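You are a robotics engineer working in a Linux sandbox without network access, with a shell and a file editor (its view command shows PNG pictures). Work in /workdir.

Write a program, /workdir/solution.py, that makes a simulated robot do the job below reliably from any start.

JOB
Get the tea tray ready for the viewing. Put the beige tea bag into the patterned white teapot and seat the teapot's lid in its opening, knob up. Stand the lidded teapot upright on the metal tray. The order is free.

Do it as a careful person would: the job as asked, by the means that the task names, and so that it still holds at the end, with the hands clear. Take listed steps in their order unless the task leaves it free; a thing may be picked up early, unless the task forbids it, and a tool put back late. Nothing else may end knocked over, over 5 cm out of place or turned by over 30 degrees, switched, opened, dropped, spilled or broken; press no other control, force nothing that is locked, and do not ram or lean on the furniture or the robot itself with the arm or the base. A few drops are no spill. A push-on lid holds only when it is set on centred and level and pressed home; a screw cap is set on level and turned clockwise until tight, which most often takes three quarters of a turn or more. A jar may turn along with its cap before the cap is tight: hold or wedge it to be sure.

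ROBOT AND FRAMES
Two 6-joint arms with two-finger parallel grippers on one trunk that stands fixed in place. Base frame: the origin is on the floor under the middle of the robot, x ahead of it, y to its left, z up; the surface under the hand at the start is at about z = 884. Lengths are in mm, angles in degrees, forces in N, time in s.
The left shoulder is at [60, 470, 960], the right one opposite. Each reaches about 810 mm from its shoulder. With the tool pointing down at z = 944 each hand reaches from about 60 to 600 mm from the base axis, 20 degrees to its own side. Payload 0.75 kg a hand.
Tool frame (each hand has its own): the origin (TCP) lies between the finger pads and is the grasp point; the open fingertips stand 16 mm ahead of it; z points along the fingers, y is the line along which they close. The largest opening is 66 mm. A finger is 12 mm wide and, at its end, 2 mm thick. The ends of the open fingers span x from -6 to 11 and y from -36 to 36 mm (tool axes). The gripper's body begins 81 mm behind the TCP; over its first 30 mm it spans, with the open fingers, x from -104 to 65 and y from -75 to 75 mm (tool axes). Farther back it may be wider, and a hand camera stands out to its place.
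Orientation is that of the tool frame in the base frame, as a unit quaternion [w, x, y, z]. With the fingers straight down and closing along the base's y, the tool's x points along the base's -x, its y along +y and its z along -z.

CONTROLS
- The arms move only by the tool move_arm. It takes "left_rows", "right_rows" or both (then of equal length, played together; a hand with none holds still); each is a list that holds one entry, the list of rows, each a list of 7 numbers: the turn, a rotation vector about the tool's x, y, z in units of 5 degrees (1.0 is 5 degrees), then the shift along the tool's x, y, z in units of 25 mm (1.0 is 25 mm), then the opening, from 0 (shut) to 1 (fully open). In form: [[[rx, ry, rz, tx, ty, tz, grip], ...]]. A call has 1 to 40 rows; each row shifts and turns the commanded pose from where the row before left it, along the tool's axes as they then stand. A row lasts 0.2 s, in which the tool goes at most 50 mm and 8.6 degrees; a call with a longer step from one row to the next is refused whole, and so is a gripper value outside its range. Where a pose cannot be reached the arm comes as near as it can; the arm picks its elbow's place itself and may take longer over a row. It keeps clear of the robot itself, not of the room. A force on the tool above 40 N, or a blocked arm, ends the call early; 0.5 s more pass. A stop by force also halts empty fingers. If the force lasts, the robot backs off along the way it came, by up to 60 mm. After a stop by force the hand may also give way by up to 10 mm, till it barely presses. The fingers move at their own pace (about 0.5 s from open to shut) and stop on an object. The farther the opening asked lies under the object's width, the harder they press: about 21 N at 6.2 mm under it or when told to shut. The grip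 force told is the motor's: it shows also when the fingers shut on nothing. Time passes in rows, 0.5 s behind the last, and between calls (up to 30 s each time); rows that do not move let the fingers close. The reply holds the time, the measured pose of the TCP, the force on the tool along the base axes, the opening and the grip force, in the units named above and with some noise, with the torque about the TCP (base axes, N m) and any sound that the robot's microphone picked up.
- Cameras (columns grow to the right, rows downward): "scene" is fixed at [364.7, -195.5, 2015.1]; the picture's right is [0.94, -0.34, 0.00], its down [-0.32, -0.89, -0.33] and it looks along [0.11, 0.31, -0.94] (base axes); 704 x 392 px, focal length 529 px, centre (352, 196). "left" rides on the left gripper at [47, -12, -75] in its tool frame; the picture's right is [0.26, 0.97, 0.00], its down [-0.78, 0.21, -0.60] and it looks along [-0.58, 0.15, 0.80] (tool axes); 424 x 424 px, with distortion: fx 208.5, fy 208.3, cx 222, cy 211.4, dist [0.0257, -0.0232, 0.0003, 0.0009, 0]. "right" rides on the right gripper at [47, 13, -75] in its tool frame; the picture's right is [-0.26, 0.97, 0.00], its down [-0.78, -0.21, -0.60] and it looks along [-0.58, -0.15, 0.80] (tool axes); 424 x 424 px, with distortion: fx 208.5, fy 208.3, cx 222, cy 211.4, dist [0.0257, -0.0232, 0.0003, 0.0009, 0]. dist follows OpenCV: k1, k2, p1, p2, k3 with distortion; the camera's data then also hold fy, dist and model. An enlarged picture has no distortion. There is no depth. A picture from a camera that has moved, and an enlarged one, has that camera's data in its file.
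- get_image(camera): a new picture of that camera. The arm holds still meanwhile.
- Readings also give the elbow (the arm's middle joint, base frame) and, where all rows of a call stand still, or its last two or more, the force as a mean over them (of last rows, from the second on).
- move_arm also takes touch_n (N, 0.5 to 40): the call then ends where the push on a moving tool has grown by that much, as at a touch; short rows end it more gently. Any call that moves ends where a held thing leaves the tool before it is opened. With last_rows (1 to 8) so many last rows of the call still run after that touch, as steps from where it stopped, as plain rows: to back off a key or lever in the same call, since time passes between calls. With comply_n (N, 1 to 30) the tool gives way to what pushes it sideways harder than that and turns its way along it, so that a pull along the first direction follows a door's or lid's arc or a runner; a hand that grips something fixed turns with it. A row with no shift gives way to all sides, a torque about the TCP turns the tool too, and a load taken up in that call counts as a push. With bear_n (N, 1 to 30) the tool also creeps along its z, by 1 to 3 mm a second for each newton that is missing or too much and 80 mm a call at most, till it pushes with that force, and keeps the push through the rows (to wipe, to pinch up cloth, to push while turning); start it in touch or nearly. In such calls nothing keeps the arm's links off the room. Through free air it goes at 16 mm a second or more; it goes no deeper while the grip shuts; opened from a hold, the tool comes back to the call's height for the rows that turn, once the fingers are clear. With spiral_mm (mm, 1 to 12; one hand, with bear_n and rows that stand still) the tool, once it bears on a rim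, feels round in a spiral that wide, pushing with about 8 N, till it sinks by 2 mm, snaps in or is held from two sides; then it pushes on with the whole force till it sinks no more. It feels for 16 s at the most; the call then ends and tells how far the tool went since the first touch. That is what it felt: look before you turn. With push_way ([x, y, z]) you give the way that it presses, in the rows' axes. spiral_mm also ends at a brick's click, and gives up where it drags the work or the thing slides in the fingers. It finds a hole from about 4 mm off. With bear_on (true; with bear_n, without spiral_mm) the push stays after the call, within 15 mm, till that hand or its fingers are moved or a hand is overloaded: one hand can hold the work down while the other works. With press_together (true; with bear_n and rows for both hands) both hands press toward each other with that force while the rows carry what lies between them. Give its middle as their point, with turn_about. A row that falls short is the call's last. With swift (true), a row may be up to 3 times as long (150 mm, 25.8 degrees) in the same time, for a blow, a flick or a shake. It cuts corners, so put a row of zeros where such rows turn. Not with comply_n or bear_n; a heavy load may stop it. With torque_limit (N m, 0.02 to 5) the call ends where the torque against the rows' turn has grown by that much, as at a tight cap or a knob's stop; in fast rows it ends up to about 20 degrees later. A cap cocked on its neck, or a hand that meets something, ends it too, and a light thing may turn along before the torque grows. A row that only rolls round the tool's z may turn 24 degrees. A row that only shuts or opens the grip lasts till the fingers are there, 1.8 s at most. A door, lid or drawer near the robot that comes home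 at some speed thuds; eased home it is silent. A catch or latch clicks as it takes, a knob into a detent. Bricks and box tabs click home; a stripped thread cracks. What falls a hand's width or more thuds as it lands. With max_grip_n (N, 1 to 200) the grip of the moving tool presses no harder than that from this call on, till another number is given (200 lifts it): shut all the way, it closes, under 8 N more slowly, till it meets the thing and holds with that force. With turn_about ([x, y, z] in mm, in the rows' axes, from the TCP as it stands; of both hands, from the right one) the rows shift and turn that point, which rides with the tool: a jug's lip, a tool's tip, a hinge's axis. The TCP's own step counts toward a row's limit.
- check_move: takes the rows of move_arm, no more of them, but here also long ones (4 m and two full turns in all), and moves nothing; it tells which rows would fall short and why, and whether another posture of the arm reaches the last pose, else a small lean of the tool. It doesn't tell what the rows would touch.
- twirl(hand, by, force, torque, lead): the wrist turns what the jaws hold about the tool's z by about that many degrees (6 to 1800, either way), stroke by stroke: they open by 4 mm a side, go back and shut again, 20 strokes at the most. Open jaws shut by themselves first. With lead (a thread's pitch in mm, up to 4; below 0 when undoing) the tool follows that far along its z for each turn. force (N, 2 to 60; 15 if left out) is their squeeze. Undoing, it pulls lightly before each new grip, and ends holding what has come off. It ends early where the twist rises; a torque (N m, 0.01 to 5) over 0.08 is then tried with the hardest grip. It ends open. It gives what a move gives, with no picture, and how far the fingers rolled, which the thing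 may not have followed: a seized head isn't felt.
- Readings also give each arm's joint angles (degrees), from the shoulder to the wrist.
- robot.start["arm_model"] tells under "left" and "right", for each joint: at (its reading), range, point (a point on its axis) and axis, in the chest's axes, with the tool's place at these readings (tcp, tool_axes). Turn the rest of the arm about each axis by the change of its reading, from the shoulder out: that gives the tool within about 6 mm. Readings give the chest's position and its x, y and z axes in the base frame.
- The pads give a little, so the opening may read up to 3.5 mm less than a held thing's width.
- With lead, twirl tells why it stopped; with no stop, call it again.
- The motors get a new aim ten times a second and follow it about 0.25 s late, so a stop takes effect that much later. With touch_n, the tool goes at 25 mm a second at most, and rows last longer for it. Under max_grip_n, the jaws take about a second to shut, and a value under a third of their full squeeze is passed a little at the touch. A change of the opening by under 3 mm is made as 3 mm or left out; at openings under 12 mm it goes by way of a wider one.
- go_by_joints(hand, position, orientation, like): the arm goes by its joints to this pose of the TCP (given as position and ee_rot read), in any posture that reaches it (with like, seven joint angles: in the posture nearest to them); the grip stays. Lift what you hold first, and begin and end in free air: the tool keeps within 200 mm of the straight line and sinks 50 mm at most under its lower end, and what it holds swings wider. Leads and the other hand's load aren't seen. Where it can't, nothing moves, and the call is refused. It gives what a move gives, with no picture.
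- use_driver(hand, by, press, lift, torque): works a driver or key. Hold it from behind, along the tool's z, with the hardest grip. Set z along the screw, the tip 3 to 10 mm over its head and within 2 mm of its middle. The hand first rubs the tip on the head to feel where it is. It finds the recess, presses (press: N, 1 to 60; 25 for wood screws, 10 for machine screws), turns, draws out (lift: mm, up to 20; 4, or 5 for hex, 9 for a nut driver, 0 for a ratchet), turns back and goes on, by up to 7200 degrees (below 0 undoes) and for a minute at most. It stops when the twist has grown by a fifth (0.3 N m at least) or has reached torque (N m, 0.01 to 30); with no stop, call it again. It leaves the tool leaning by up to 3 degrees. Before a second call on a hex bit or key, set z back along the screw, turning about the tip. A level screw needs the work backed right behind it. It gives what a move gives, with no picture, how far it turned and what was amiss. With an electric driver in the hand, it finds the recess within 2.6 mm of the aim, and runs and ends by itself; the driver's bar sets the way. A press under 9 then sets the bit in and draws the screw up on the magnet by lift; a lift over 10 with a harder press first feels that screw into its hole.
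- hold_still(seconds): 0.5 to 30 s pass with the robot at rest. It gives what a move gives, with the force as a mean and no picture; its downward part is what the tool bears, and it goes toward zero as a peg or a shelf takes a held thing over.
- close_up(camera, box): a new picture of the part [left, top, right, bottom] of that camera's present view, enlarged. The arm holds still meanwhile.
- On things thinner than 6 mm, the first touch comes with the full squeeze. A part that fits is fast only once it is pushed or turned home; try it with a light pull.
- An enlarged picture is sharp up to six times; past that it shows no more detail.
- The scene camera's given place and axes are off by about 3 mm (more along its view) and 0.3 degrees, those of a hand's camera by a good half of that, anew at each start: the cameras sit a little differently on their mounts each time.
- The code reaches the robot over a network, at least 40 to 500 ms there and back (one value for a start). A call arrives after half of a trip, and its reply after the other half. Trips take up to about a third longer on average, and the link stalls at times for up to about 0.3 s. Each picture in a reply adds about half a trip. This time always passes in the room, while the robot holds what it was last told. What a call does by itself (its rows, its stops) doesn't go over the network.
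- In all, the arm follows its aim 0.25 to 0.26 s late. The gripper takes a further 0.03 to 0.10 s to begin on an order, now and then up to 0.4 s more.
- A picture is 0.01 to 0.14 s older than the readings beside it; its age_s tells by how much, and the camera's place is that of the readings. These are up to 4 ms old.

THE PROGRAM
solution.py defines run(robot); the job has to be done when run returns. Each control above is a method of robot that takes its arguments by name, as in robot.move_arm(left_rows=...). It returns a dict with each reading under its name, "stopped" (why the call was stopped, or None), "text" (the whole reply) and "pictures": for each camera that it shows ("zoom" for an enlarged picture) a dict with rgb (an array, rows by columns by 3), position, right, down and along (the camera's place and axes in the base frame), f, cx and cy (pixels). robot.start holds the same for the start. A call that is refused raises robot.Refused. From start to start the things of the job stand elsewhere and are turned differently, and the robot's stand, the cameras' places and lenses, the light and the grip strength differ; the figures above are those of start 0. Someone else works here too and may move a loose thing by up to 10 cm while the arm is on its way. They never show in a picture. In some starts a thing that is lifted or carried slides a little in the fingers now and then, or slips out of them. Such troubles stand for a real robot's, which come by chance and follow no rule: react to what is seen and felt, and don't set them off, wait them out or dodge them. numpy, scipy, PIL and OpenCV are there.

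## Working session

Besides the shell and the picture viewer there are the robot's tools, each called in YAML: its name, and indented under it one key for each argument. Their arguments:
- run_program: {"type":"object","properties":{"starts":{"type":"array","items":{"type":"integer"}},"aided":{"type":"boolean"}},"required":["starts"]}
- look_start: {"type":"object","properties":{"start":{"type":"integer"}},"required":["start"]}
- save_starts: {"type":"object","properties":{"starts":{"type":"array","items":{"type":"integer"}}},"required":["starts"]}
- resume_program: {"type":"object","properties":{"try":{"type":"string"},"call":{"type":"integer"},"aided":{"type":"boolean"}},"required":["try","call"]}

Start 0 reads:
t: 0.0
left_position: [315.2, 275.9, 1167.0]
left_ee_rot: [-0.003, 0.0, 1.0, 0.004]
left_force: [0.5, 0.5, -0.5]
left_ft_torque: [-0.04, 0.0, 0.03]
left_grip_width: 66.0
left_grip_force: 0.0
left_joint angles: [37.3, -3.5, 0.0, 73.2, -0.1, 110.9, 37.2]
left_elbow: [93.0, 444.9, 1262.9]
right_position: [300.7, -470.4, 1157.9]
right_ee_rot: [-0.003, 0.0, 1.0, 0.0]
right_force: [-0.2, 0.3, 0.4]
right_ft_torque: [0.01, 0.08, 0.02]
right_grip_width: 66.0
right_grip_force: 0.1
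right_joint angles: [0.0, -19.2, 0.0, 90.8, 0.0, 108.9, 0.0]
right_elbow: [17.1, -470.0, 1263.0]
chest position: [0.0, -0.1, 959.9]
chest axes: [[1.0, 0.0, 0.0], [0.0, 1.0, 0.0], [0.0, 0.0, 1.0]]
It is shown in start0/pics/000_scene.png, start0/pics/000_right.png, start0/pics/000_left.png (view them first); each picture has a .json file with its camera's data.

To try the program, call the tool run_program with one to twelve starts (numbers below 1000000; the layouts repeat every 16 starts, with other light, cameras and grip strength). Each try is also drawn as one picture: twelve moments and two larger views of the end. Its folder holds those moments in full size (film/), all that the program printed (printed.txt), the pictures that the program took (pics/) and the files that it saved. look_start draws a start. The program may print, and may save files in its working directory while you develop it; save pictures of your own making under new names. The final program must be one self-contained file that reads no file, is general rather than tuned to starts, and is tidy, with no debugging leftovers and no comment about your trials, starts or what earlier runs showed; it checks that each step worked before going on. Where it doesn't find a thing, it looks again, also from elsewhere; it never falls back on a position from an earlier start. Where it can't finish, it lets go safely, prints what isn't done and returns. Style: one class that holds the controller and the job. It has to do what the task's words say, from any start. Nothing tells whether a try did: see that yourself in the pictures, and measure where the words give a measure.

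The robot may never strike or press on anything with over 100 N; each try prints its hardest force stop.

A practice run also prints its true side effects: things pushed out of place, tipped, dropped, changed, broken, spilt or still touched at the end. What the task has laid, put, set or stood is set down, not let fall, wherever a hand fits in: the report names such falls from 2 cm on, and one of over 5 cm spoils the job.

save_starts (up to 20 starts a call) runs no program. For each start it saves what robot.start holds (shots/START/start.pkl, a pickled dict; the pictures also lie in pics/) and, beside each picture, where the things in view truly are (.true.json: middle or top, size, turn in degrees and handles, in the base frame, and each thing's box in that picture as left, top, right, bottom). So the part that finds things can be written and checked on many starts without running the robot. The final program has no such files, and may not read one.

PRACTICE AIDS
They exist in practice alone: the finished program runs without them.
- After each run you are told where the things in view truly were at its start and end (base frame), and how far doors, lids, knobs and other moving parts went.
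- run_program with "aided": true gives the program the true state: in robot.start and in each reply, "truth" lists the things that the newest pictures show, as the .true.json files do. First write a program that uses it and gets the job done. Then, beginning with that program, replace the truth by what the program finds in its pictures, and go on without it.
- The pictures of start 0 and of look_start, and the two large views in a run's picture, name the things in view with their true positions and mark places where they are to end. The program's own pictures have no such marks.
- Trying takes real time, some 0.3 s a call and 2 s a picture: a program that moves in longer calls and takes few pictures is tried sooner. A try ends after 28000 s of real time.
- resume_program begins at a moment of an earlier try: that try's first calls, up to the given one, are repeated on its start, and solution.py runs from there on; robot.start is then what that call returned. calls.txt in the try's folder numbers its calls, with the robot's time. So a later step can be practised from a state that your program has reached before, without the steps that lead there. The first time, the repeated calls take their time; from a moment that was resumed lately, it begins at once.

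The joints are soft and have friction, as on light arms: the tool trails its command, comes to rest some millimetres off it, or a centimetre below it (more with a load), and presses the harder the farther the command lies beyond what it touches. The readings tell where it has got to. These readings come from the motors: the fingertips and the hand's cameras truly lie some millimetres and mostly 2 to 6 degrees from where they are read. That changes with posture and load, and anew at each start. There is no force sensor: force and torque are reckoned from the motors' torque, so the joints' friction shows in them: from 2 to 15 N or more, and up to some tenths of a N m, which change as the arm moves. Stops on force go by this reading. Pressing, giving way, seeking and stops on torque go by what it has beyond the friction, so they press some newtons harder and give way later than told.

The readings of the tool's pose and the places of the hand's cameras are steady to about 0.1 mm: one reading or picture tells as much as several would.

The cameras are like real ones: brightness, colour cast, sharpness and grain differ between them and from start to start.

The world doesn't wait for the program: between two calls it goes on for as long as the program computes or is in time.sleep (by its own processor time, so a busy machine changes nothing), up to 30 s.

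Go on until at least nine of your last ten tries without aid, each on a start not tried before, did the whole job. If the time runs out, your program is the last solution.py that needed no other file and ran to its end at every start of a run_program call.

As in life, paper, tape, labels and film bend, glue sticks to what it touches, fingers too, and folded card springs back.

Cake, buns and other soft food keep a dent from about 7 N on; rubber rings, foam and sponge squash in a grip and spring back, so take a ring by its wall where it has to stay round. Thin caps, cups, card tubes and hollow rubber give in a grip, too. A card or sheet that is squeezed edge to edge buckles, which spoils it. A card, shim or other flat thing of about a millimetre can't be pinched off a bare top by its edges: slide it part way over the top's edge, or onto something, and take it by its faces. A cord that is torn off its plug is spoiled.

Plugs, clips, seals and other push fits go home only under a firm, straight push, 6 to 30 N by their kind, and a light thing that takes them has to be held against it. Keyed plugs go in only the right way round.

```bash
cd /workdir; ls -laR . | head -50; cat start0/pics/*.json; nproc; python3 -V; pip list 2>/dev/null | head -50
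```

```text
.:
total 16
drwxr-xr-x  4 agent agent 4096 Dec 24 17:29 .
drwxr-xr-x 22 root  root  4096 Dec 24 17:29 ..
drwxr-xr-x  2 agent agent 4096 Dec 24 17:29 pics
drwxr-xr-x  3 agent agent 4096 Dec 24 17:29 start0

./pics:
total 8
drwxr-xr-x 2 agent agent 4096 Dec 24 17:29 .
drwxr-xr-x 4 agent agent 4096 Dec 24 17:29 ..

./start0:
total 12
drwxr-xr-x 3 agent agent 4096 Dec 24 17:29 .
drwxr-xr-x 4 agent agent 4096 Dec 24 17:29 ..
drwxr-xr-x 2 agent agent 4096 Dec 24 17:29 pics

./start0/pics:
total 896
drwxr-xr-x 2 agent agent   4096 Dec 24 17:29 .
drwxr-xr-x 3 agent agent   4096 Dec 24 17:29 ..
-rw-r--r-- 1 agent agent    274 Jan  1  1970 000_left.json
-rw-r--r-- 1 agent agent 257734 Jan  1  1970 000_left.png
-rw-r--r-- 1 agent agent    275 Jan  1  1970 000_right.json
-rw-r--r-- 1 agent agent 239159 Jan  1  1970 000_right.png
-rw-r--r-- 1 agent agent    195 Jan  1  1970 000_scene.json
-rw-r--r-- 1 agent agent 395819 Jan  1  1970 000_scene.png
{"position": [268.3, 264.2, 1242.9], "right": [-0.2552, 0.9668, 0.0106], "down": [0.7806, 0.1996, 0.5922], "along": [0.5705, 0.1594, -0.8057], "f": 208.5, "cx": 222.0, "cy": 211.4, "fy": 208.3, "dist": [0.0257, -0.0232, 0.0003, 0.0009, 0], "model": "radial", "age_s": 0.027}{"position": [253.0, -457.1, 1234.5], "right": [0.2567, 0.9665, -0.0016], "down": [0.7798, -0.2061, 0.5911], "along": [0.571, -0.153, -0.8066], "f": 208.5, "cx": 222.0, "cy": 211.4, "fy": 208.3, "dist": [0.0257, -0.0232, 0.0003, 0.0009, 0], "model": "radial", "age_s": 0.052}{"position": [364.7, -195.5, 2015.1], "right": [0.9397, -0.3421, 0.0], "down": [-0.323, -0.8873, -0.3291], "along": [0.1126, 0.3093, -0.9443], "f": 528.6, "cx": 352.0, "cy": 196.0, "age_s": 0.08}2
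Python 3.13.15
```

View /workdir/start0/pics/000_scene.png

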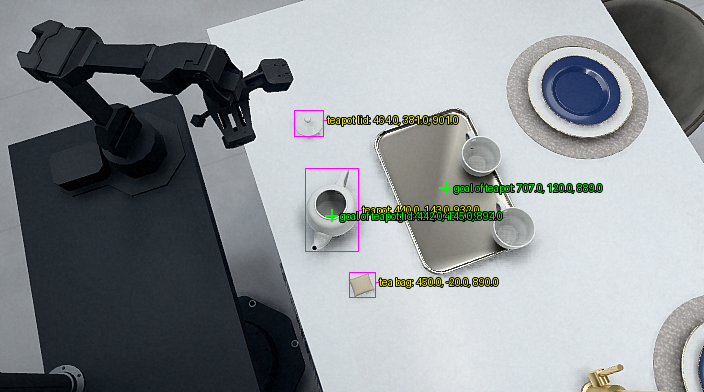

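View /workdir/start0/pics/000_left.png

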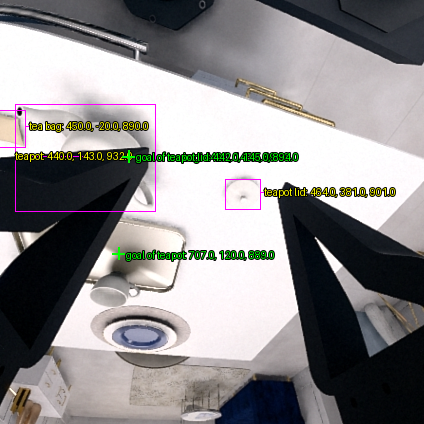

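View /workdir/start0/pics/000_right.png

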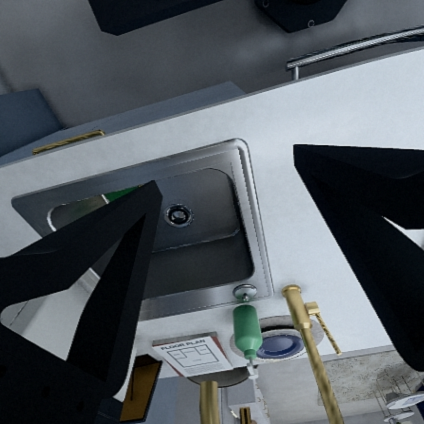

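save_starts:
  starts: [0,1,2,3,4,5,6,7,8,9,10,11,12,13,14,15]

```text
shots/0: start.pkl, pics/000_scene.true.json, pics/000_right.true.json, pics/000_left.true.json
shots/1: start.pkl, pics/000_scene.true.json, pics/000_right.true.json, pics/000_left.true.json
shots/2: start.pkl, pics/000_scene.true.json, pics/000_right.true.json, pics/000_left.true.json
shots/3: start.pkl, pics/000_scene.true.json, pics/000_right.true.json, pics/000_left.true.json
shots/4: start.pkl, pics/000_scene.true.json, pics/000_right.true.json, pics/000_left.true.json
shots/5: start.pkl, pics/000_scene.true.json, pics/000_right.true.json, pics/000_left.true.json
shots/6: start.pkl, pics/000_scene.true.json, pics/000_right.true.json, pics/000_left.true.json
shots/7: start.pkl, pics/000_scene.true.json, pics/000_right.true.json, pics/000_left.true.json
shots/8: start.pkl, pics/000_scene.true.json, pics/000_right.true.json, pics/000_left.true.json
shots/9: start.pkl, pics/000_scene.true.json, pics/000_right.true.json, pics/000_left.true.json
shots/10: start.pkl, pics/000_scene.true.json, pics/000_right.true.json, pics/000_left.true.json
shots/11: start.pkl, pics/000_scene.true.json, pics/000_right.true.json, pics/000_left.true.json
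shots/12: start.pkl, pics/000_scene.true.json, pics/000_right.true.json, pics/000_left.true.json
shots/13: start.pkl, pics/000_scene.true.json, pics/000_right.true.json, pics/000_left.true.json
shots/14: start.pkl, pics/000_scene.true.json, pics/000_right.true.json, pics/000_left.true.json
shots/15: start.pkl, pics/000_scene.true.json, pics/000_right.true.json, pics/000_left.true.json
```

```bash
cd /workdir; ls -R shots | head -30; cat shots/0/pics/*.true.json; python3 -c "
import pickle
d=pickle.load(open('shots/0/start.pkl','rb'))
for k,v in d.items():
    if k!='pictures': print(k, ':', v)
for k,v in d['pictures'].items(): print(k,{a:(b if a!='rgb' else b.shape) for a,b in v.items()})
import cv2,scipy,numpy; print(cv2.__version__,scipy.__version__,numpy.__version__)
"
```

```text
shots:
0
1
10
11
12
13
14
15
2
3
4
5
6
7
8
9

shots/0:
pics
start.pkl

shots/0/pics:
000_left.json
000_left.png
000_left.true.json
000_right.json
000_right.png
000_right.true.json
000_scene.json
{"time_s": 0.0, "things": [{"name": "tea bag", "centre": [450.0, -20.0, 890.0], "corners": [[430.0, -2.0, 890.0], [429.0, -38.0, 890.0], [471.0, -38.0, 889.0], [470.0, -2.0, 890.0]], "top_z": 896.0, "box": [-11, 110, 25, 147]}, {"name": "teapot", "centre": [440.0, 143.0, 932.0], "size": [202.0, 112.0, 95.0], "yaw": 51.0, "tilt": 0, "foot_top_z": [885.0, 980.0], "handles": [[501.0, 218.0, 940.0]], "box": [15, 104, 155, 211]}, {"name": "teapot lid", "centre": [464.0, 381.0, 901.0], "size": [69.0, 69.0, 32.0], "yaw": -86.0, "tilt": 0, "foot_top_z": [885.0, 917.0], "handles": [[464.0, 381.0, 914.0]], "box": [225, 179, 260, 209]}, {"name": "tea tray", "top": [707.0, 120.0, 889.0], "size": [330.0, 210.0], "yaw": 90.0}]}{"time_s": 0.0, "things": [{"name": "tea bag", "centre": [450.0, -20.0, 890.0], "corners":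 [[430.0, -2.0, 890.0], [429.0, -38.0, 890.0], [471.0, -38.0, 889.0], [470.0, -2.0, 890.0]], "top_z": 896.0}, {"name": "teapot", "centre": [440.0, 143.0, 932.0], "size": [202.0, 112.0, 95.0], "yaw": 51.0, "tilt": 0, "foot_top_z": [885.0, 980.0], "handles": [[501.0, 218.0, 940.0]]}, {"name": "teapot lid", "centre": [464.0, 381.0, 901.0], "size": [69.0, 69.0, 32.0], "yaw": -86.0, "tilt": 0, "foot_top_z": [885.0, 917.0], "handles": [[464.0, 381.0, 914.0]]}, {"name": "tea tray", "top": [707.0, 120.0, 889.0], "size": [330.0, 210.0], "yaw": 90.0}]}{"time_s": 0.0, "things": [{"name": "tea bag", "centre": [450.0, -20.0, 890.0], "corners": [[430.0, -2.0, 890.0], [429.0, -38.0, 890.0], [471.0, -38.0, 889.0], [470.0, -2.0, 890.0]], "top_z": 896.0, "box": [349, 272, 375, 297]}, {"name": "teapot", "centre": [440.0, 143.0, 932.0], "size": [202.0, 112.0, 95.0], "yaw": 51.0, "tilt": 0, "foot_top_z": [885.0, 980.0], "handles": [[501.0, 218.0, 940.0]], "box": [305, 168, 358, 251]}, {"name": "teapot lid", "centre": [464.0, 381.0, 901.0], "size": [69.0, 69.0, 32.0], "yaw": -86.0, "tilt": 0, "foot_top_z": [885.0, 917.0], "handles": [[464.0, 381.0, 914.0]], "box": [294, 110, 323, 136]}, {"name": "tea tray", "top": [707.0, 120.0, 889.0], "size": [330.0, 210.0], "yaw": 90.0}]}stopped : None
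text : t: 0.0
left_position: [315.2, 275.9, 1167.0]
left_ee_rot: [-0.003, 0.0, 1.0, 0.004]
left_force: [0.5, 0.5, -0.5]
left_ft_torque: [-0.04, 0.0, 0.03]
left_grip_width: 66.0
left_grip_force: 0.0
left_joint angles: [37.3, -3.5, 0.0, 73.2, -0.1, 110.9, 37.2]
left_elbow: [93.0, 444.9, 1262.9]
right_position: [300.7, -470.4, 1157.9]
right_ee_rot: [-0.003, 0.0, 1.0, 0.0]
right_force: [-0.2, 0.3, 0.4]
right_ft_torque: [0.01, 0.08, 0.02]
right_grip_width: 66.0
right_grip_force: 0.1
right_joint angles: [0.0, -19.2, 0.0, 90.8, 0.0, 108.9, 0.0]
right_elbow: [17.1, -470.0, 1263.0]
chest position: [0.0, -0.1, 959.9]
chest axes: [[1.0, 0.0, 0.0], [0.0, 1.0, 0.0], [0.0, 0.0, 1.0]]
t : 0.0
left_position : [315.2, 275.9, 1167.0]
left_ee_rot : [-0.003, 0.0, 1.0, 0.004]
left_force : [0.5, 0.5, -0.5]
left_ft_torque : [-0.04, 0.0, 0.03]
left_grip_width : 66.0
left_grip_force : 0.0
left_joint angles : [37.3, -3.5, 0.0, 73.2, -0.1, 110.9, 37.2]
left_elbow : [93.0, 444.9, 1262.9]
right_position : [300.7, -470.4, 1157.9]
right_ee_rot : [-0.003, 0.0, 1.0, 0.0]
right_force : [-0.2, 0.3, 0.4]
right_ft_torque : [0.01, 0.08, 0.02]
right_grip_width : 66.0
right_grip_force : 0.1
right_joint angles : [0.0, -19.2, 0.0, 90.8, 0.0, 108.9, 0.0]
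right_elbow : [17.1, -470.0, 1263.0]
chest position : [0.0, -0.1, 959.9]
chest axes : [[1.0, 0.0, 0.0], [0.0, 1.0, 0.0], [0.0, 0.0, 1.0]]
arm_model : {'left': {'at': [37.3, -3.47, 0.0, 73.23, -0.09, 110.89, 37.19], 'range': [[-175.0, 175.0], [-104.0, 70.0], [0.0, 0.0], [2.0, 178.0], [-175.0, 175.0], [-105.0, 126.0], [-175.0, 175.0]], 'point': [[60.0, 470.0, -48.0], [60.0, 470.0, 0.0], [60.0, 470.0, 0.0], [92.8, 445.0, 303.1], [242.1, 331.3, 372.3], [316.7, 274.4, 406.9], [315.9, 275.2, 302.1]], 'axis': [[0.0, 0.0, -1.0], [0.606, 0.7954, 0.0], [0.0, 0.0, 0.0], [0.606, 0.7954, 0.0], [-0.7463, 0.5686, -0.346], [0.6056, 0.7958, 0.0015], [0.0081, -0.008, 0.9999]], 'slides': [False, False, False, False, False, False, False], 'tcp': [315.2, 276.0, 207.1], 'tool_axes': [[-1.0, 0.0006, 0.0073], [0.0007, 1.0, 0.008], [-0.0073, 0.008, -0.9999]]}, 'right': {'at': [0.0, -19.22, 0.0, 90.77, -0.04, 108.85, -0.04], 'range': [[-175.0, 175.0], [-104.0, 70.0], [0.0, 0.0], [2.0, 178.0], [-175.0, 175.0], [-105.0, 126.0], [-175.0, 175.0]], 'point': [[60.0, -470.0, -48.1], [60.0, -470.0, 0.0], [60.0, -470.0, 0.0], [17.5, -470.0, 302.9], [207.2, -470.0, 366.2], [302.0, -470.0, 397.8], [301.3, -470.1, 293.1]], 'axis': [[0.0, 0.0, 1.0], [0.0001, 1.0, 0.0], [0.0, 0.0, 0.0], [0.0001, 1.0, 0.0], [0.9486, -0.0001, 0.3166], [0.0003, 1.0, -0.0007], [-0.0069, -0.0007, -1.0]], 'slides': [False, False, False, False, False, False, False], 'tcp': [300.7, -470.2, 198.1], 'tool_axes': [[-1.0, 0.0004, 0.0061], [0.0004, 1.0, -0.0007], [-0.0061, -0.0007, -1.0]]}}
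scene {'position': array([ 364.7, -195.5, 2015.1]), 'right': array([ 0.9397, -0.3421,  0.    ]), 'down': array([-0.323 , -0.8873, -0.3291]), 'along': array([ 0.1126,  0.3093, -0.9443]), 'f': 528.6, 'cx': 352.0, 'cy': 196.0, 'age_s': 0.08, 'rgb': (392, 704, 3)}
right {'position': array([ 253. , -457.1, 1234.5]), 'right': array([ 0.2567,  0.9665, -0.0016]), 'down': array([ 0.7798, -0.2061,  0.5911]), 'along': array([ 0.571 , -0.153 , -0.8066]), 'f': 208.5, 'cx': 222.0, 'cy': 211.4, 'fy': 208.3, 'dist': array([ 0.0257, -0.0232,  0.0003,  0.0009,  0.    ]), 'model': 'radial', 'age_s': 0.052, 'rgb': (424, 424, 3)}
left {'position': array([ 268.3,  264.2, 1242.9]), 'right': array([-0.2552,  0.9668,  0.0106]), 'down': array([0.7806, 0.1996, 0.5922]), 'along': array([ 0.5705,  0.1594, -0.8057]), 'f': 208.5, 'cx': 222.0, 'cy': 211.4, 'fy': 208.3, 'dist': array([ 0.0257, -0.0232,  0.0003,  0.0009,  0.    ]), 'model': 'radial', 'age_s': 0.027, 'rgb': (424, 424, 3)}
4.12.0 1.16.1 2.3.5
```

```bash
cd /workdir; mkdir -p tmp; cat > tmp/mont.py <<'E'
import pickle,json,cv2,numpy as np
ims=[]
for s in range(16):
    d=pickle.load(open(f'shots/{s}/start.pkl','rb'))
    t=json.load(open(f'shots/{s}/pics/000_scene.true.json'))
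    p=d['pictures']['scene']
    print(s,'cam',p['position'],p['along'],p['f'],'chest',d['chest position'],d['left_position'],d['right_position'])
    for th in t['things']:
        print('    ',{k:v for k,v in th.items() if k not in('box',)})
    im=p['rgb'][...,::-1].copy()
    cv2.putText(im,str(s),(5,25),0,1,(0,0,255),2)
    ims.append(im)
for k in range(4):
    a=ims[4*k:4*k+4]
    cv2.imwrite(f'tmp/m{k}.png',np.vstack([np.hstack(a[:2]),np.hstack(a[2:])]))
E
python3 tmp/mont.py
```

```text
0 cam [ 364.7 -195.5 2015.1] [ 0.1126  0.3093 -0.9443] 528.6 chest [0.0, -0.1, 959.9] [315.2, 275.9, 1167.0] [300.7, -470.4, 1157.9]
     {'name': 'tea bag', 'centre': [450.0, -20.0, 890.0], 'corners': [[430.0, -2.0, 890.0], [429.0, -38.0, 890.0], [471.0, -38.0, 889.0], [470.0, -2.0, 890.0]], 'top_z': 896.0}
     {'name': 'teapot', 'centre': [440.0, 143.0, 932.0], 'size': [202.0, 112.0, 95.0], 'yaw': 51.0, 'tilt': 0, 'foot_top_z': [885.0, 980.0], 'handles': [[501.0, 218.0, 940.0]]}
     {'name': 'teapot lid', 'centre': [464.0, 381.0, 901.0], 'size': [69.0, 69.0, 32.0], 'yaw': -86.0, 'tilt': 0, 'foot_top_z': [885.0, 917.0], 'handles': [[464.0, 381.0, 914.0]]}
     {'name': 'tea tray', 'top': [707.0, 120.0, 889.0], 'size': [330.0, 210.0], 'yaw': 90.0}
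1 cam [ 497.3 -171.8 2025.5] [-0.1359  0.1777 -0.9747] 458.2 chest [0.1, -0.1, 959.9] [297.5, 193.4, 1167.7] [300.0, -470.3, 1158.2]
     {'name': 'tea bag', 'centre': [400.0, -220.0, 890.0], 'corners': [[380.0, -202.0, 890.0], [379.0, -238.0, 890.0], [421.0, -238.0, 889.0], [420.0, -202.0, 890.0]], 'top_z': 896.0}
     {'name': 'teapot', 'centre': [381.0, 41.0, 932.0], 'size': [202.0, 112.0, 95.0], 'yaw': -79.0, 'tilt': 0, 'foot_top_z': [885.0, 980.0], 'handles': [[401.0, -54.0, 940.0]]}
     {'name': 'teapot lid', 'centre': [439.0, 389.0, 901.0], 'size': [69.0, 69.0, 32.0], 'yaw': 100.0, 'tilt': 0, 'foot_top_z': [885.0, 917.0], 'handles': [[439.0, 389.0, 914.0]]}
     {'name': 'tea tray', 'top': [652.0, 83.0, 889.0], 'size': [330.0, 210.0], 'yaw': 79.0}
2 cam [ 427.6  117.7 2064.1] [ 0.0191 -0.0013 -0.9998] 500.1 chest [0.1, 0.1, 959.9] [296.5, 194.1, 1167.2] [300.5, -470.1, 1158.3]
     {'name': 'tea bag', 'centre': [450.0, -170.0, 890.0], 'corners': [[430.0, -152.0, 890.0], [429.0, -188.0, 890.0], [471.0, -188.0, 889.0], [470.0, -152.0, 890.0]], 'top_z': 896.0}
     {'name': 'teapot', 'centre': [434.0, 64.0, 932.0], 'size': [202.0, 112.0, 95.0], 'yaw': 72.0, 'tilt': 0, 'foot_top_z': [885.0, 980.0], 'handles': [[464.0, 156.0, 940.0]]}
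     {'name': 'teapot lid', 'centre': [419.0, 431.0, 901.0], 'size': [69.0, 69.0, 32.0], 'yaw': -39.0, 'tilt': 0, 'foot_top_z': [885.0, 917.0], 'handles': [[419.0, 431.0, 914.0]]}
     {'name': 'tea tray', 'top': [689.0, 216.0, 889.0], 'size': [330.0, 210.0], 'yaw': -92.0}
     {'name': 'teacup', 'centre': [603.0, 177.0, 920.0], 'size': [112.0, 86.0, 62.0], 'yaw': -92.0, 'tilt': 0, 'foot_top_z': [889.0, 951.0], 'handles': [[602.0, 124.0, 929.0]]}
     {'name': 'teacup', 'centre': [613.0, 352.0, 920.0], 'size': [112.0, 86.0, 62.0], 'yaw': -92.0, 'tilt': 0, 'foot_top_z': [889.0, 951.0], 'handles': [[612.0, 299.0, 929.0]]}
3 cam [ 707.3  -43.6 1945.4] [-0.3032  0.0856 -0.9491] 368.3 chest [-0.1, -0.0, 959.9] [306.0, 179.8, 1166.2] [272.7, -99.3, 1166.7]
     {'name': 'tea bag', 'centre': [400.0, -120.0, 890.0], 'corners': [[380.0, -102.0, 890.0], [379.0, -138.0, 890.0], [421.0, -138.0, 889.0], [420.0, -102.0, 890.0]], 'top_z': 896.0}
     {'name': 'teapot', 'centre': [397.0, 12.0, 932.0], 'size': [202.0, 112.0, 95.0], 'yaw': -175.0, 'tilt': 0, 'foot_top_z': [885.0, 980.0], 'handles': [[301.0, 4.0, 940.0]]}
     {'name': 'teapot lid', 'centre': [311.0, 235.0, 901.0], 'size': [69.0, 69.0, 32.0], 'yaw': 136.0, 'tilt': 0, 'foot_top_z': [885.0, 917.0], 'handles': [[311.0, 235.0, 914.0]]}
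     {'name': 'tea tray', 'top': [666.0, 75.0, 889.0], 'size': [330.0, 210.0], 'yaw': -94.0}
     {'name': 'teacup', 'centre': [596.0, 213.0, 920.0], 'size': [112.0, 86.0, 62.0], 'yaw': -94.0, 'tilt': 0, 'foot_top_z': [889.0, 951.0], 'handles': [[592.0, 161.0, 929.0]]}
     {'name': 'teacup', 'centre': [578.0, 40.0, 920.0], 'size': [112.0, 86.0, 62.0], 'yaw': -95.0, 'tilt': 0, 'foot_top_z': [889.0, 951.0], 'handles': [[574.0, -13.0, 929.0]]}
4 cam [ 292.8 -102.7 2023.3] [ 0.0894  0.2152 -0.9725] 538.5 chest [0.1, -0.1, 960.0] [286.8, 305.1, 1168.2] [300.6, -470.2, 1158.8]
     {'name': 'tea bag', 'centre': [400.0, 30.0, 890.0], 'corners': [[380.0, 48.0, 890.0], [379.0, 12.0, 890.0], [421.0, 12.0, 889.0], [420.0, 48.0, 890.0]], 'top_z': 896.0}
     {'name': 'teapot', 'centre': [385.0, 194.0, 932.0], 'size': [202.0, 112.0, 95.0], 'yaw': -169.0, 'tilt': 0, 'foot_top_z': [885.0, 980.0], 'handles': [[290.0, 175.0, 940.0]]}
     {'name': 'teapot lid', 'centre': [364.0, 352.0, 901.0], 'size': [69.0, 69.0, 32.0], 'yaw': 140.0, 'tilt': 0, 'foot_top_z': [885.0, 917.0], 'handles': [[364.0, 352.0, 914.0]]}
     {'name': 'tea tray', 'top': [652.0, 216.0, 889.0], 'size': [330.0, 210.0], 'yaw': -90.0}
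     {'name': 'teacup', 'centre': [572.0, 349.0, 920.0], 'size': [112.0, 86.0, 62.0], 'yaw': -90.0, 'tilt': 0, 'foot_top_z': [889.0, 951.0], 'handles': [[572.0, 296.0, 929.0]]}
     {'name': 'teacup', 'centre': [567.0, 174.0, 920.0], 'size': [112.0, 86.0, 62.0], 'yaw': -90.0, 'tilt': 0, 'foot_top_z': [889.0, 951.0], 'handles': [[567.0, 122.0, 929.0]]}
5 cam [ 393.4  -93.  2019.5] [-0.0023  0.174  -0.9847] 538.5 chest [0.0, 0.2, 960.0] [296.0, 195.7, 1167.0] [300.7, -470.2, 1157.9]
     {'name': 'tea bag', 'centre': [400.0, -120.0, 890.0], 'corners': [[380.0, -102.0, 890.0], [379.0, -138.0, 890.0], [421.0, -138.0, 889.0], [420.0, -102.0, 890.0]], 'top_z': 896.0}
     {'name': 'teapot', 'centre': [368.0, 64.0, 932.0], 'size': [202.0, 112.0, 95.0], 'yaw': 50.0, 'tilt': 0, 'foot_top_z': [885.0, 980.0], 'handles': [[430.0, 138.0, 940.0]]}
     {'name': 'teapot lid', 'centre': [453.0, 276.0, 901.0], 'size': [69.0, 69.0, 32.0], 'yaw': 111.0, 'tilt': 0, 'foot_top_z': [885.0, 917.0], 'handles': [[453.0, 276.0, 914.0]]}
     {'name': 'tea tray', 'top': [659.0, 178.0, 889.0], 'size': [330.0, 210.0], 'yaw': 98.0}
6 cam [ 463.5  -91.8 2079.8] [-0.0989  0.214  -0.9718] 458.4 chest [-0.0, -0.0, 959.9] [270.0, 230.1, 1167.4] [300.4, -470.1, 1158.9]
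     {'name': 'tea bag', 'centre': [400.0, -120.0, 890.0], 'corners': [[380.0, -102.0, 890.0], [379.0, -138.0, 890.0], [421.0, -138.0, 889.0], [420.0, -102.0, 890.0]], 'top_z': 896.0}
     {'name': 'teapot', 'centre': [334.0, 170.0, 932.0], 'size': [202.0, 112.0, 95.0], 'yaw': -106.0, 'tilt': 0, 'foot_top_z': [885.0, 980.0], 'handles': [[307.0, 77.0, 940.0]]}
     {'name': 'teapot lid', 'centre': [383.0, 465.0, 901.0], 'size': [69.0, 69.0, 32.0], 'yaw': 120.0, 'tilt': 0, 'foot_top_z': [885.0, 917.0], 'handles': [[383.0, 465.0, 914.0]]}
     {'name': 'tea tray', 'top': [673.0, 122.0, 889.0], 'size': [330.0, 210.0], 'yaw': 98.0}
7 cam [ 317.2 -139.  2063.4] [ 0.0749  0.0816 -0.9939] 477.9 chest [-0.1, -0.0, 959.9] [270.2, 107.5, 1166.7] [267.7, -112.1, 1166.1]
     {'name': 'tea bag', 'centre': [400.0, -220.0, 890.0], 'corners': [[380.0, -202.0, 890.0], [379.0, -238.0, 890.0], [421.0, -238.0, 889.0], [420.0, -202.0, 890.0]], 'top_z': 896.0}
     {'name': 'teapot', 'centre': [318.0, -43.0, 932.0], 'size': [202.0, 112.0, 95.0], 'yaw': 77.0, 'tilt': 0, 'foot_top_z': [885.0, 980.0], 'handles': [[340.0, 51.0, 940.0]]}
     {'name': 'teapot lid', 'centre': [356.0, 352.0, 901.0], 'size': [69.0, 69.0, 32.0], 'yaw': -24.0, 'tilt': 0, 'foot_top_z': [885.0, 917.0], 'handles': [[356.0, 352.0, 914.0]]}
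     {'name': 'tea tray', 'top': [664.0, -76.0, 889.0], 'size': [330.0, 210.0], 'yaw': -71.0}
     {'name': 'teacup', 'centre': [544.0, 23.0, 920.0], 'size': [112.0, 86.0, 62.0], 'yaw': -71.0, 'tilt': 0, 'foot_top_z': [889.0, 951.0], 'handles': [[562.0, -27.0, 929.0]]}
     {'name': 'teacup', 'centre': [598.0, -144.0, 920.0], 'size': [112.0, 86.0, 62.0], 'yaw': -72.0, 'tilt': 0, 'foot_top_z': [889.0, 951.0], 'handles': [[615.0, -194.0, 929.0]]}
8 cam [ 101.  -181.2 1974.6] [ 0.2644  0.1775 -0.948 ] 483.7 chest [0.1, -0.0, 960.0] [305.4, 286.1, 1167.3] [300.3, -470.1, 1158.3]
     {'name': 'tea bag', 'centre': [350.0, -20.0, 890.0], 'corners': [[330.0, -2.0, 890.0], [329.0, -38.0, 890.0], [371.0, -38.0, 889.0], [370.0, -2.0, 890.0]], 'top_z': 896.0}
     {'name': 'teapot', 'centre': [328.0, 147.0, 932.0], 'size': [202.0, 112.0, 95.0], 'yaw': 90.0, 'tilt': 0, 'foot_top_z': [885.0, 980.0], 'handles': [[328.0, 244.0, 940.0]]}
     {'name': 'teapot lid', 'centre': [309.0, 354.0, 901.0], 'size': [69.0, 69.0, 32.0], 'yaw': -166.0, 'tilt': 0, 'foot_top_z': [885.0, 917.0], 'handles': [[309.0, 354.0, 914.0]]}
     {'name': 'tea tray', 'top': [562.0, 139.0, 889.0], 'size': [330.0, 210.0], 'yaw': -74.0}
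     {'name': 'teacup', 'centre': [449.0, 246.0, 920.0], 'size': [112.0, 86.0, 62.0], 'yaw': -74.0, 'tilt': 0, 'foot_top_z': [889.0, 951.0], 'handles': [[463.0, 195.0, 929.0]]}
     {'name': 'teacup', 'centre': [492.0, 76.0, 920.0], 'size': [112.0, 86.0, 62.0], 'yaw': -74.0, 'tilt': 0, 'foot_top_z': [889.0, 951.0], 'handles': [[506.0, 25.0, 929.0]]}
     {'name': 'tea tray', 'centre': [562.0, 139.0, 893.0], 'size': [360.0, 240.0, 16.0], 'yaw': -74.0, 'tilt': 0, 'foot_top_z': [885.0, 901.0]}
9 cam [  91.1 -119.1 2028.4] [ 0.202   0.2406 -0.9494] 482.0 chest [-0.1, 0.1, 960.0] [315.3, 429.2, 1167.9] [300.3, -469.8, 1158.5]
     {'name': 'tea bag', 'centre': [400.0, -70.0, 890.0], 'corners': [[380.0, -52.0, 890.0], [379.0, -88.0, 890.0], [421.0, -88.0, 889.0], [420.0, -52.0, 890.0]], 'top_z': 896.0}
     {'name': 'teapot', 'centre': [328.0, 227.0, 932.0], 'size': [202.0, 112.0, 95.0], 'yaw': -178.0, 'tilt': 0, 'foot_top_z': [885.0, 980.0], 'handles': [[231.0, 224.0, 940.0]]}
     {'name': 'teapot lid', 'centre': [311.0, 465.0, 901.0], 'size': [69.0, 69.0, 32.0], 'yaw': -163.0, 'tilt': 0, 'foot_top_z': [885.0, 917.0], 'handles': [[311.0, 465.0, 914.0]]}
     {'name': 'tea tray', 'top': [626.0, 199.0, 889.0], 'size': [330.0, 210.0], 'yaw': -96.0}
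     {'name': 'teacup', 'centre': [561.0, 340.0, 920.0], 'size': [112.0, 86.0, 62.0], 'yaw': -96.0, 'tilt': 0, 'foot_top_z': [889.0, 951.0], 'handles': [[555.0, 288.0, 929.0]]}
     {'name': 'teacup', 'centre': [537.0, 167.0, 920.0], 'size': [112.0, 86.0, 62.0], 'yaw': -97.0, 'tilt': 0, 'foot_top_z': [889.0, 951.0], 'handles': [[531.0, 115.0, 929.0]]}
10 cam [ 305.9 -171.4 2073.6] [ 0.0177  0.3224 -0.9465] 421.5 chest [0.1, 0.1, 959.8] [239.4, 343.6, 1199.0] [300.5, -470.1, 1158.9]
     {'name': 'tea bag', 'centre': [350.0, -70.0, 890.0], 'corners': [[330.0, -52.0, 890.0], [329.0, -88.0, 890.0], [371.0, -88.0, 889.0], [370.0, -52.0, 890.0]], 'top_z': 896.0}
     {'name': 'teapot', 'centre': [292.0, 191.0, 932.0], 'size': [202.0, 112.0, 95.0], 'yaw': -109.0, 'tilt': 0, 'foot_top_z': [885.0, 980.0], 'handles': [[261.0, 99.0, 940.0]]}
     {'name': 'teapot lid', 'centre': [425.0, 526.0, 901.0], 'size': [69.0, 69.0, 32.0], 'yaw': 168.0, 'tilt': 0, 'foot_top_z': [885.0, 917.0], 'handles': [[425.0, 526.0, 914.0]]}
     {'name': 'tea tray', 'top': [562.0, 196.0, 889.0], 'size': [330.0, 210.0], 'yaw': 90.0}
11 cam [ 332.1  235.9 2115.1] [ 0.0151 -0.072  -0.9973] 372.3 chest [-0.1, -0.1, 959.8] [285.2, 306.1, 1167.8] [300.4, -470.1, 1158.0]
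     {'name': 'tea bag', 'centre': [350.0, -20.0, 890.0], 'corners': [[330.0, -2.0, 890.0], [329.0, -38.0, 890.0], [371.0, -38.0, 889.0], [370.0, -2.0, 890.0]], 'top_z': 896.0}
     {'name': 'teapot', 'centre': [335.0, 306.0, 932.0], 'size': [202.0, 112.0, 95.0], 'yaw': -73.0, 'tilt': 0, 'foot_top_z': [885.0, 980.0], 'handles': [[363.0, 213.0, 940.0]]}
     {'name': 'teapot lid', 'centre': [311.0, 542.0, 901.0], 'size': [69.0, 69.0, 32.0], 'yaw': -29.0, 'tilt': 0, 'foot_top_z': [885.0, 917.0], 'handles': [[311.0, 542.0, 914.0]]}
     {'name': 'tea tray', 'top': [627.0, 267.0, 889.0], 'size': [330.0, 210.0], 'yaw': -75.0}
     {'name': 'teacup', 'centre': [516.0, 376.0, 920.0], 'size': [112.0, 86.0, 62.0], 'yaw': -75.0, 'tilt': 0, 'foot_top_z': [889.0, 951.0], 'handles': [[529.0, 325.0, 929.0]]}
     {'name': 'teacup', 'centre': [556.0, 205.0, 920.0], 'size': [112.0, 86.0, 62.0], 'yaw': -75.0, 'tilt': 0, 'foot_top_z': [889.0, 951.0], 'handles': [[569.0, 154.0, 929.0]]}
     {'name': 'tea tray', 'centre': [627.0, 267.0, 893.0], 'size': [360.0, 240.0, 16.0], 'yaw': -75.0, 'tilt': 0, 'foot_top_z': [885.0, 901.0]}
12 cam [ 426.8 -315.3 2027.2] [-0.0226  0.432  -0.9016] 499.0 chest [-0.1, -0.0, 960.0] [291.8, 299.9, 1167.7] [301.1, -470.4, 1158.3]
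     {'name': 'tea bag', 'centre': [400.0, -70.0, 890.0], 'corners': [[380.0, -52.0, 890.0], [379.0, -88.0, 890.0], [421.0, -88.0, 889.0], [420.0, -52.0, 890.0]], 'top_z': 896.0}
     {'name': 'teapot', 'centre': [346.0, 139.0, 932.0], 'size': [202.0, 112.0, 95.0], 'yaw': -146.0, 'tilt': 0, 'foot_top_z': [885.0, 980.0], 'handles': [[267.0, 84.0, 940.0]]}
     {'name': 'teapot lid', 'centre': [341.0, 441.0, 901.0], 'size': [69.0, 69.0, 32.0], 'yaw': -13.0, 'tilt': 0, 'foot_top_z': [885.0, 917.0], 'handles': [[341.0, 441.0, 914.0]]}
     {'name': 'tea tray', 'top': [648.0, 58.0, 889.0], 'size': [330.0, 210.0], 'yaw': -109.0}
     {'name': 'teacup', 'centre': [614.0, 210.0, 920.0], 'size': [112.0, 86.0, 62.0], 'yaw': -108.0, 'tilt': 0, 'foot_top_z': [889.0, 951.0], 'handles': [[598.0, 160.0, 929.0]]}
     {'name': 'teacup', 'centre': [555.0, 45.0, 920.0], 'size': [112.0, 86.0, 62.0], 'yaw': -109.0, 'tilt': 0, 'foot_top_z': [889.0, 951.0], 'handles': [[538.0, -5.0, 929.0]]}
13 cam [ 477.1 -315.8 2009.4] [-0.0141  0.4586 -0.8885] 538.5 chest [-0.0, 0.1, 960.0] [280.1, 217.1, 1167.2] [300.3, -470.3, 1158.7]
     {'name': 'tea bag', 'centre': [400.0, -20.0, 890.0], 'corners': [[380.0, -2.0, 890.0], [379.0, -38.0, 890.0], [421.0, -38.0, 889.0], [420.0, -2.0, 890.0]], 'top_z': 896.0}
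     {'name': 'teapot', 'centre': [430.0, 121.0, 932.0], 'size': [202.0, 112.0, 95.0], 'yaw': 6.0, 'tilt': 0, 'foot_top_z': [885.0, 980.0], 'handles': [[526.0, 131.0, 940.0]]}
     {'name': 'teapot lid', 'centre': [421.0, 416.0, 901.0], 'size': [69.0, 69.0, 32.0], 'yaw': -78.0, 'tilt': 0, 'foot_top_z': [885.0, 917.0], 'handles': [[421.0, 416.0, 914.0]]}
     {'name': 'tea tray', 'top': [713.0, 108.0, 889.0], 'size': [330.0, 210.0], 'yaw': 97.0}
14 cam [ 512.8 -260.5 2056.1] [-0.1119  0.3776 -0.9192] 485.2 chest [-0.0, -0.0, 960.0] [291.1, 300.9, 1167.7] [300.4, -470.6, 1159.0]
     {'name': 'tea bag', 'centre': [400.0, -20.0, 890.0], 'corners': [[380.0, -2.0, 890.0], [379.0, -38.0, 890.0], [421.0, -38.0, 889.0], [420.0, -2.0, 890.0]], 'top_z': 896.0}
     {'name': 'teapot', 'centre': [351.0, 148.0, 932.0], 'size': [202.0, 112.0, 95.0], 'yaw': 117.0, 'tilt': 0, 'foot_top_z': [885.0, 980.0], 'handles': [[307.0, 234.0, 940.0]]}
     {'name': 'teapot lid', 'centre': [342.0, 452.0, 901.0], 'size': [69.0, 69.0, 32.0], 'yaw': 125.0, 'tilt': 0, 'foot_top_z': [885.0, 917.0], 'handles': [[342.0, 452.0, 914.0]]}
     {'name': 'tea tray', 'top': [653.0, 140.0, 889.0], 'size': [330.0, 210.0], 'yaw': 119.0}
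15 cam [ 159.3  -55.2 2003.6] [ 0.142   0.1447 -0.9792] 538.5 chest [0.1, 0.0, 960.1] [333.8, 374.9, 1167.3] [300.7, -470.4, 1158.4]
     {'name': 'tea bag', 'centre': [350.0, -20.0, 890.0], 'corners': [[330.0, -2.0, 890.0], [329.0, -38.0, 890.0], [371.0, -38.0, 889.0], [370.0, -2.0, 890.0]], 'top_z': 896.0}
     {'name': 'teapot', 'centre': [284.0, 145.0, 932.0], 'size': [202.0, 112.0, 95.0], 'yaw': 127.0, 'tilt': 0, 'foot_top_z': [885.0, 980.0], 'handles': [[226.0, 222.0, 940.0]]}
     {'name': 'teapot lid', 'centre': [328.0, 357.0, 901.0], 'size': [69.0, 69.0, 32.0], 'yaw': -105.0, 'tilt': 0, 'foot_top_z': [885.0, 917.0], 'handles': [[328.0, 357.0, 914.0]]}
     {'name': 'tea tray', 'top': [567.0, 111.0, 889.0], 'size': [330.0, 210.0], 'yaw': -87.0}
     {'name': 'teacup', 'centre': [481.0, 240.0, 920.0], 'size': [112.0, 86.0, 62.0], 'yaw': -87.0, 'tilt': 0, 'foot_top_z': [889.0, 951.0], 'handles': [[483.0, 188.0, 929.0]]}
     {'name': 'teacup', 'centre': [484.0, 66.0, 920.0], 'size': [112.0, 86.0, 62.0], 'yaw': -88.0, 'tilt': 0, 'foot_top_z': [889.0, 951.0], 'handles': [[486.0, 13.0, 929.0]]}
     {'name': 'top island drawer', 'centre': [436.0, 450.0, 743.0], 'handles': [[205.0, 450.0, 815.0]], 'moves': 'slides', 'axis': [-1.0, 0.0, 0.0], 'now': 0.0, 'shut_open': [0.0, 424.0]}
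     {'name': 'tea tray', 'centre': [567.0, 111.0, 893.0], 'size': [360.0, 240.0, 16.0], 'yaw': -87.0, 'tilt': 0, 'foot_top_z': [885.0, 901.0]}
```

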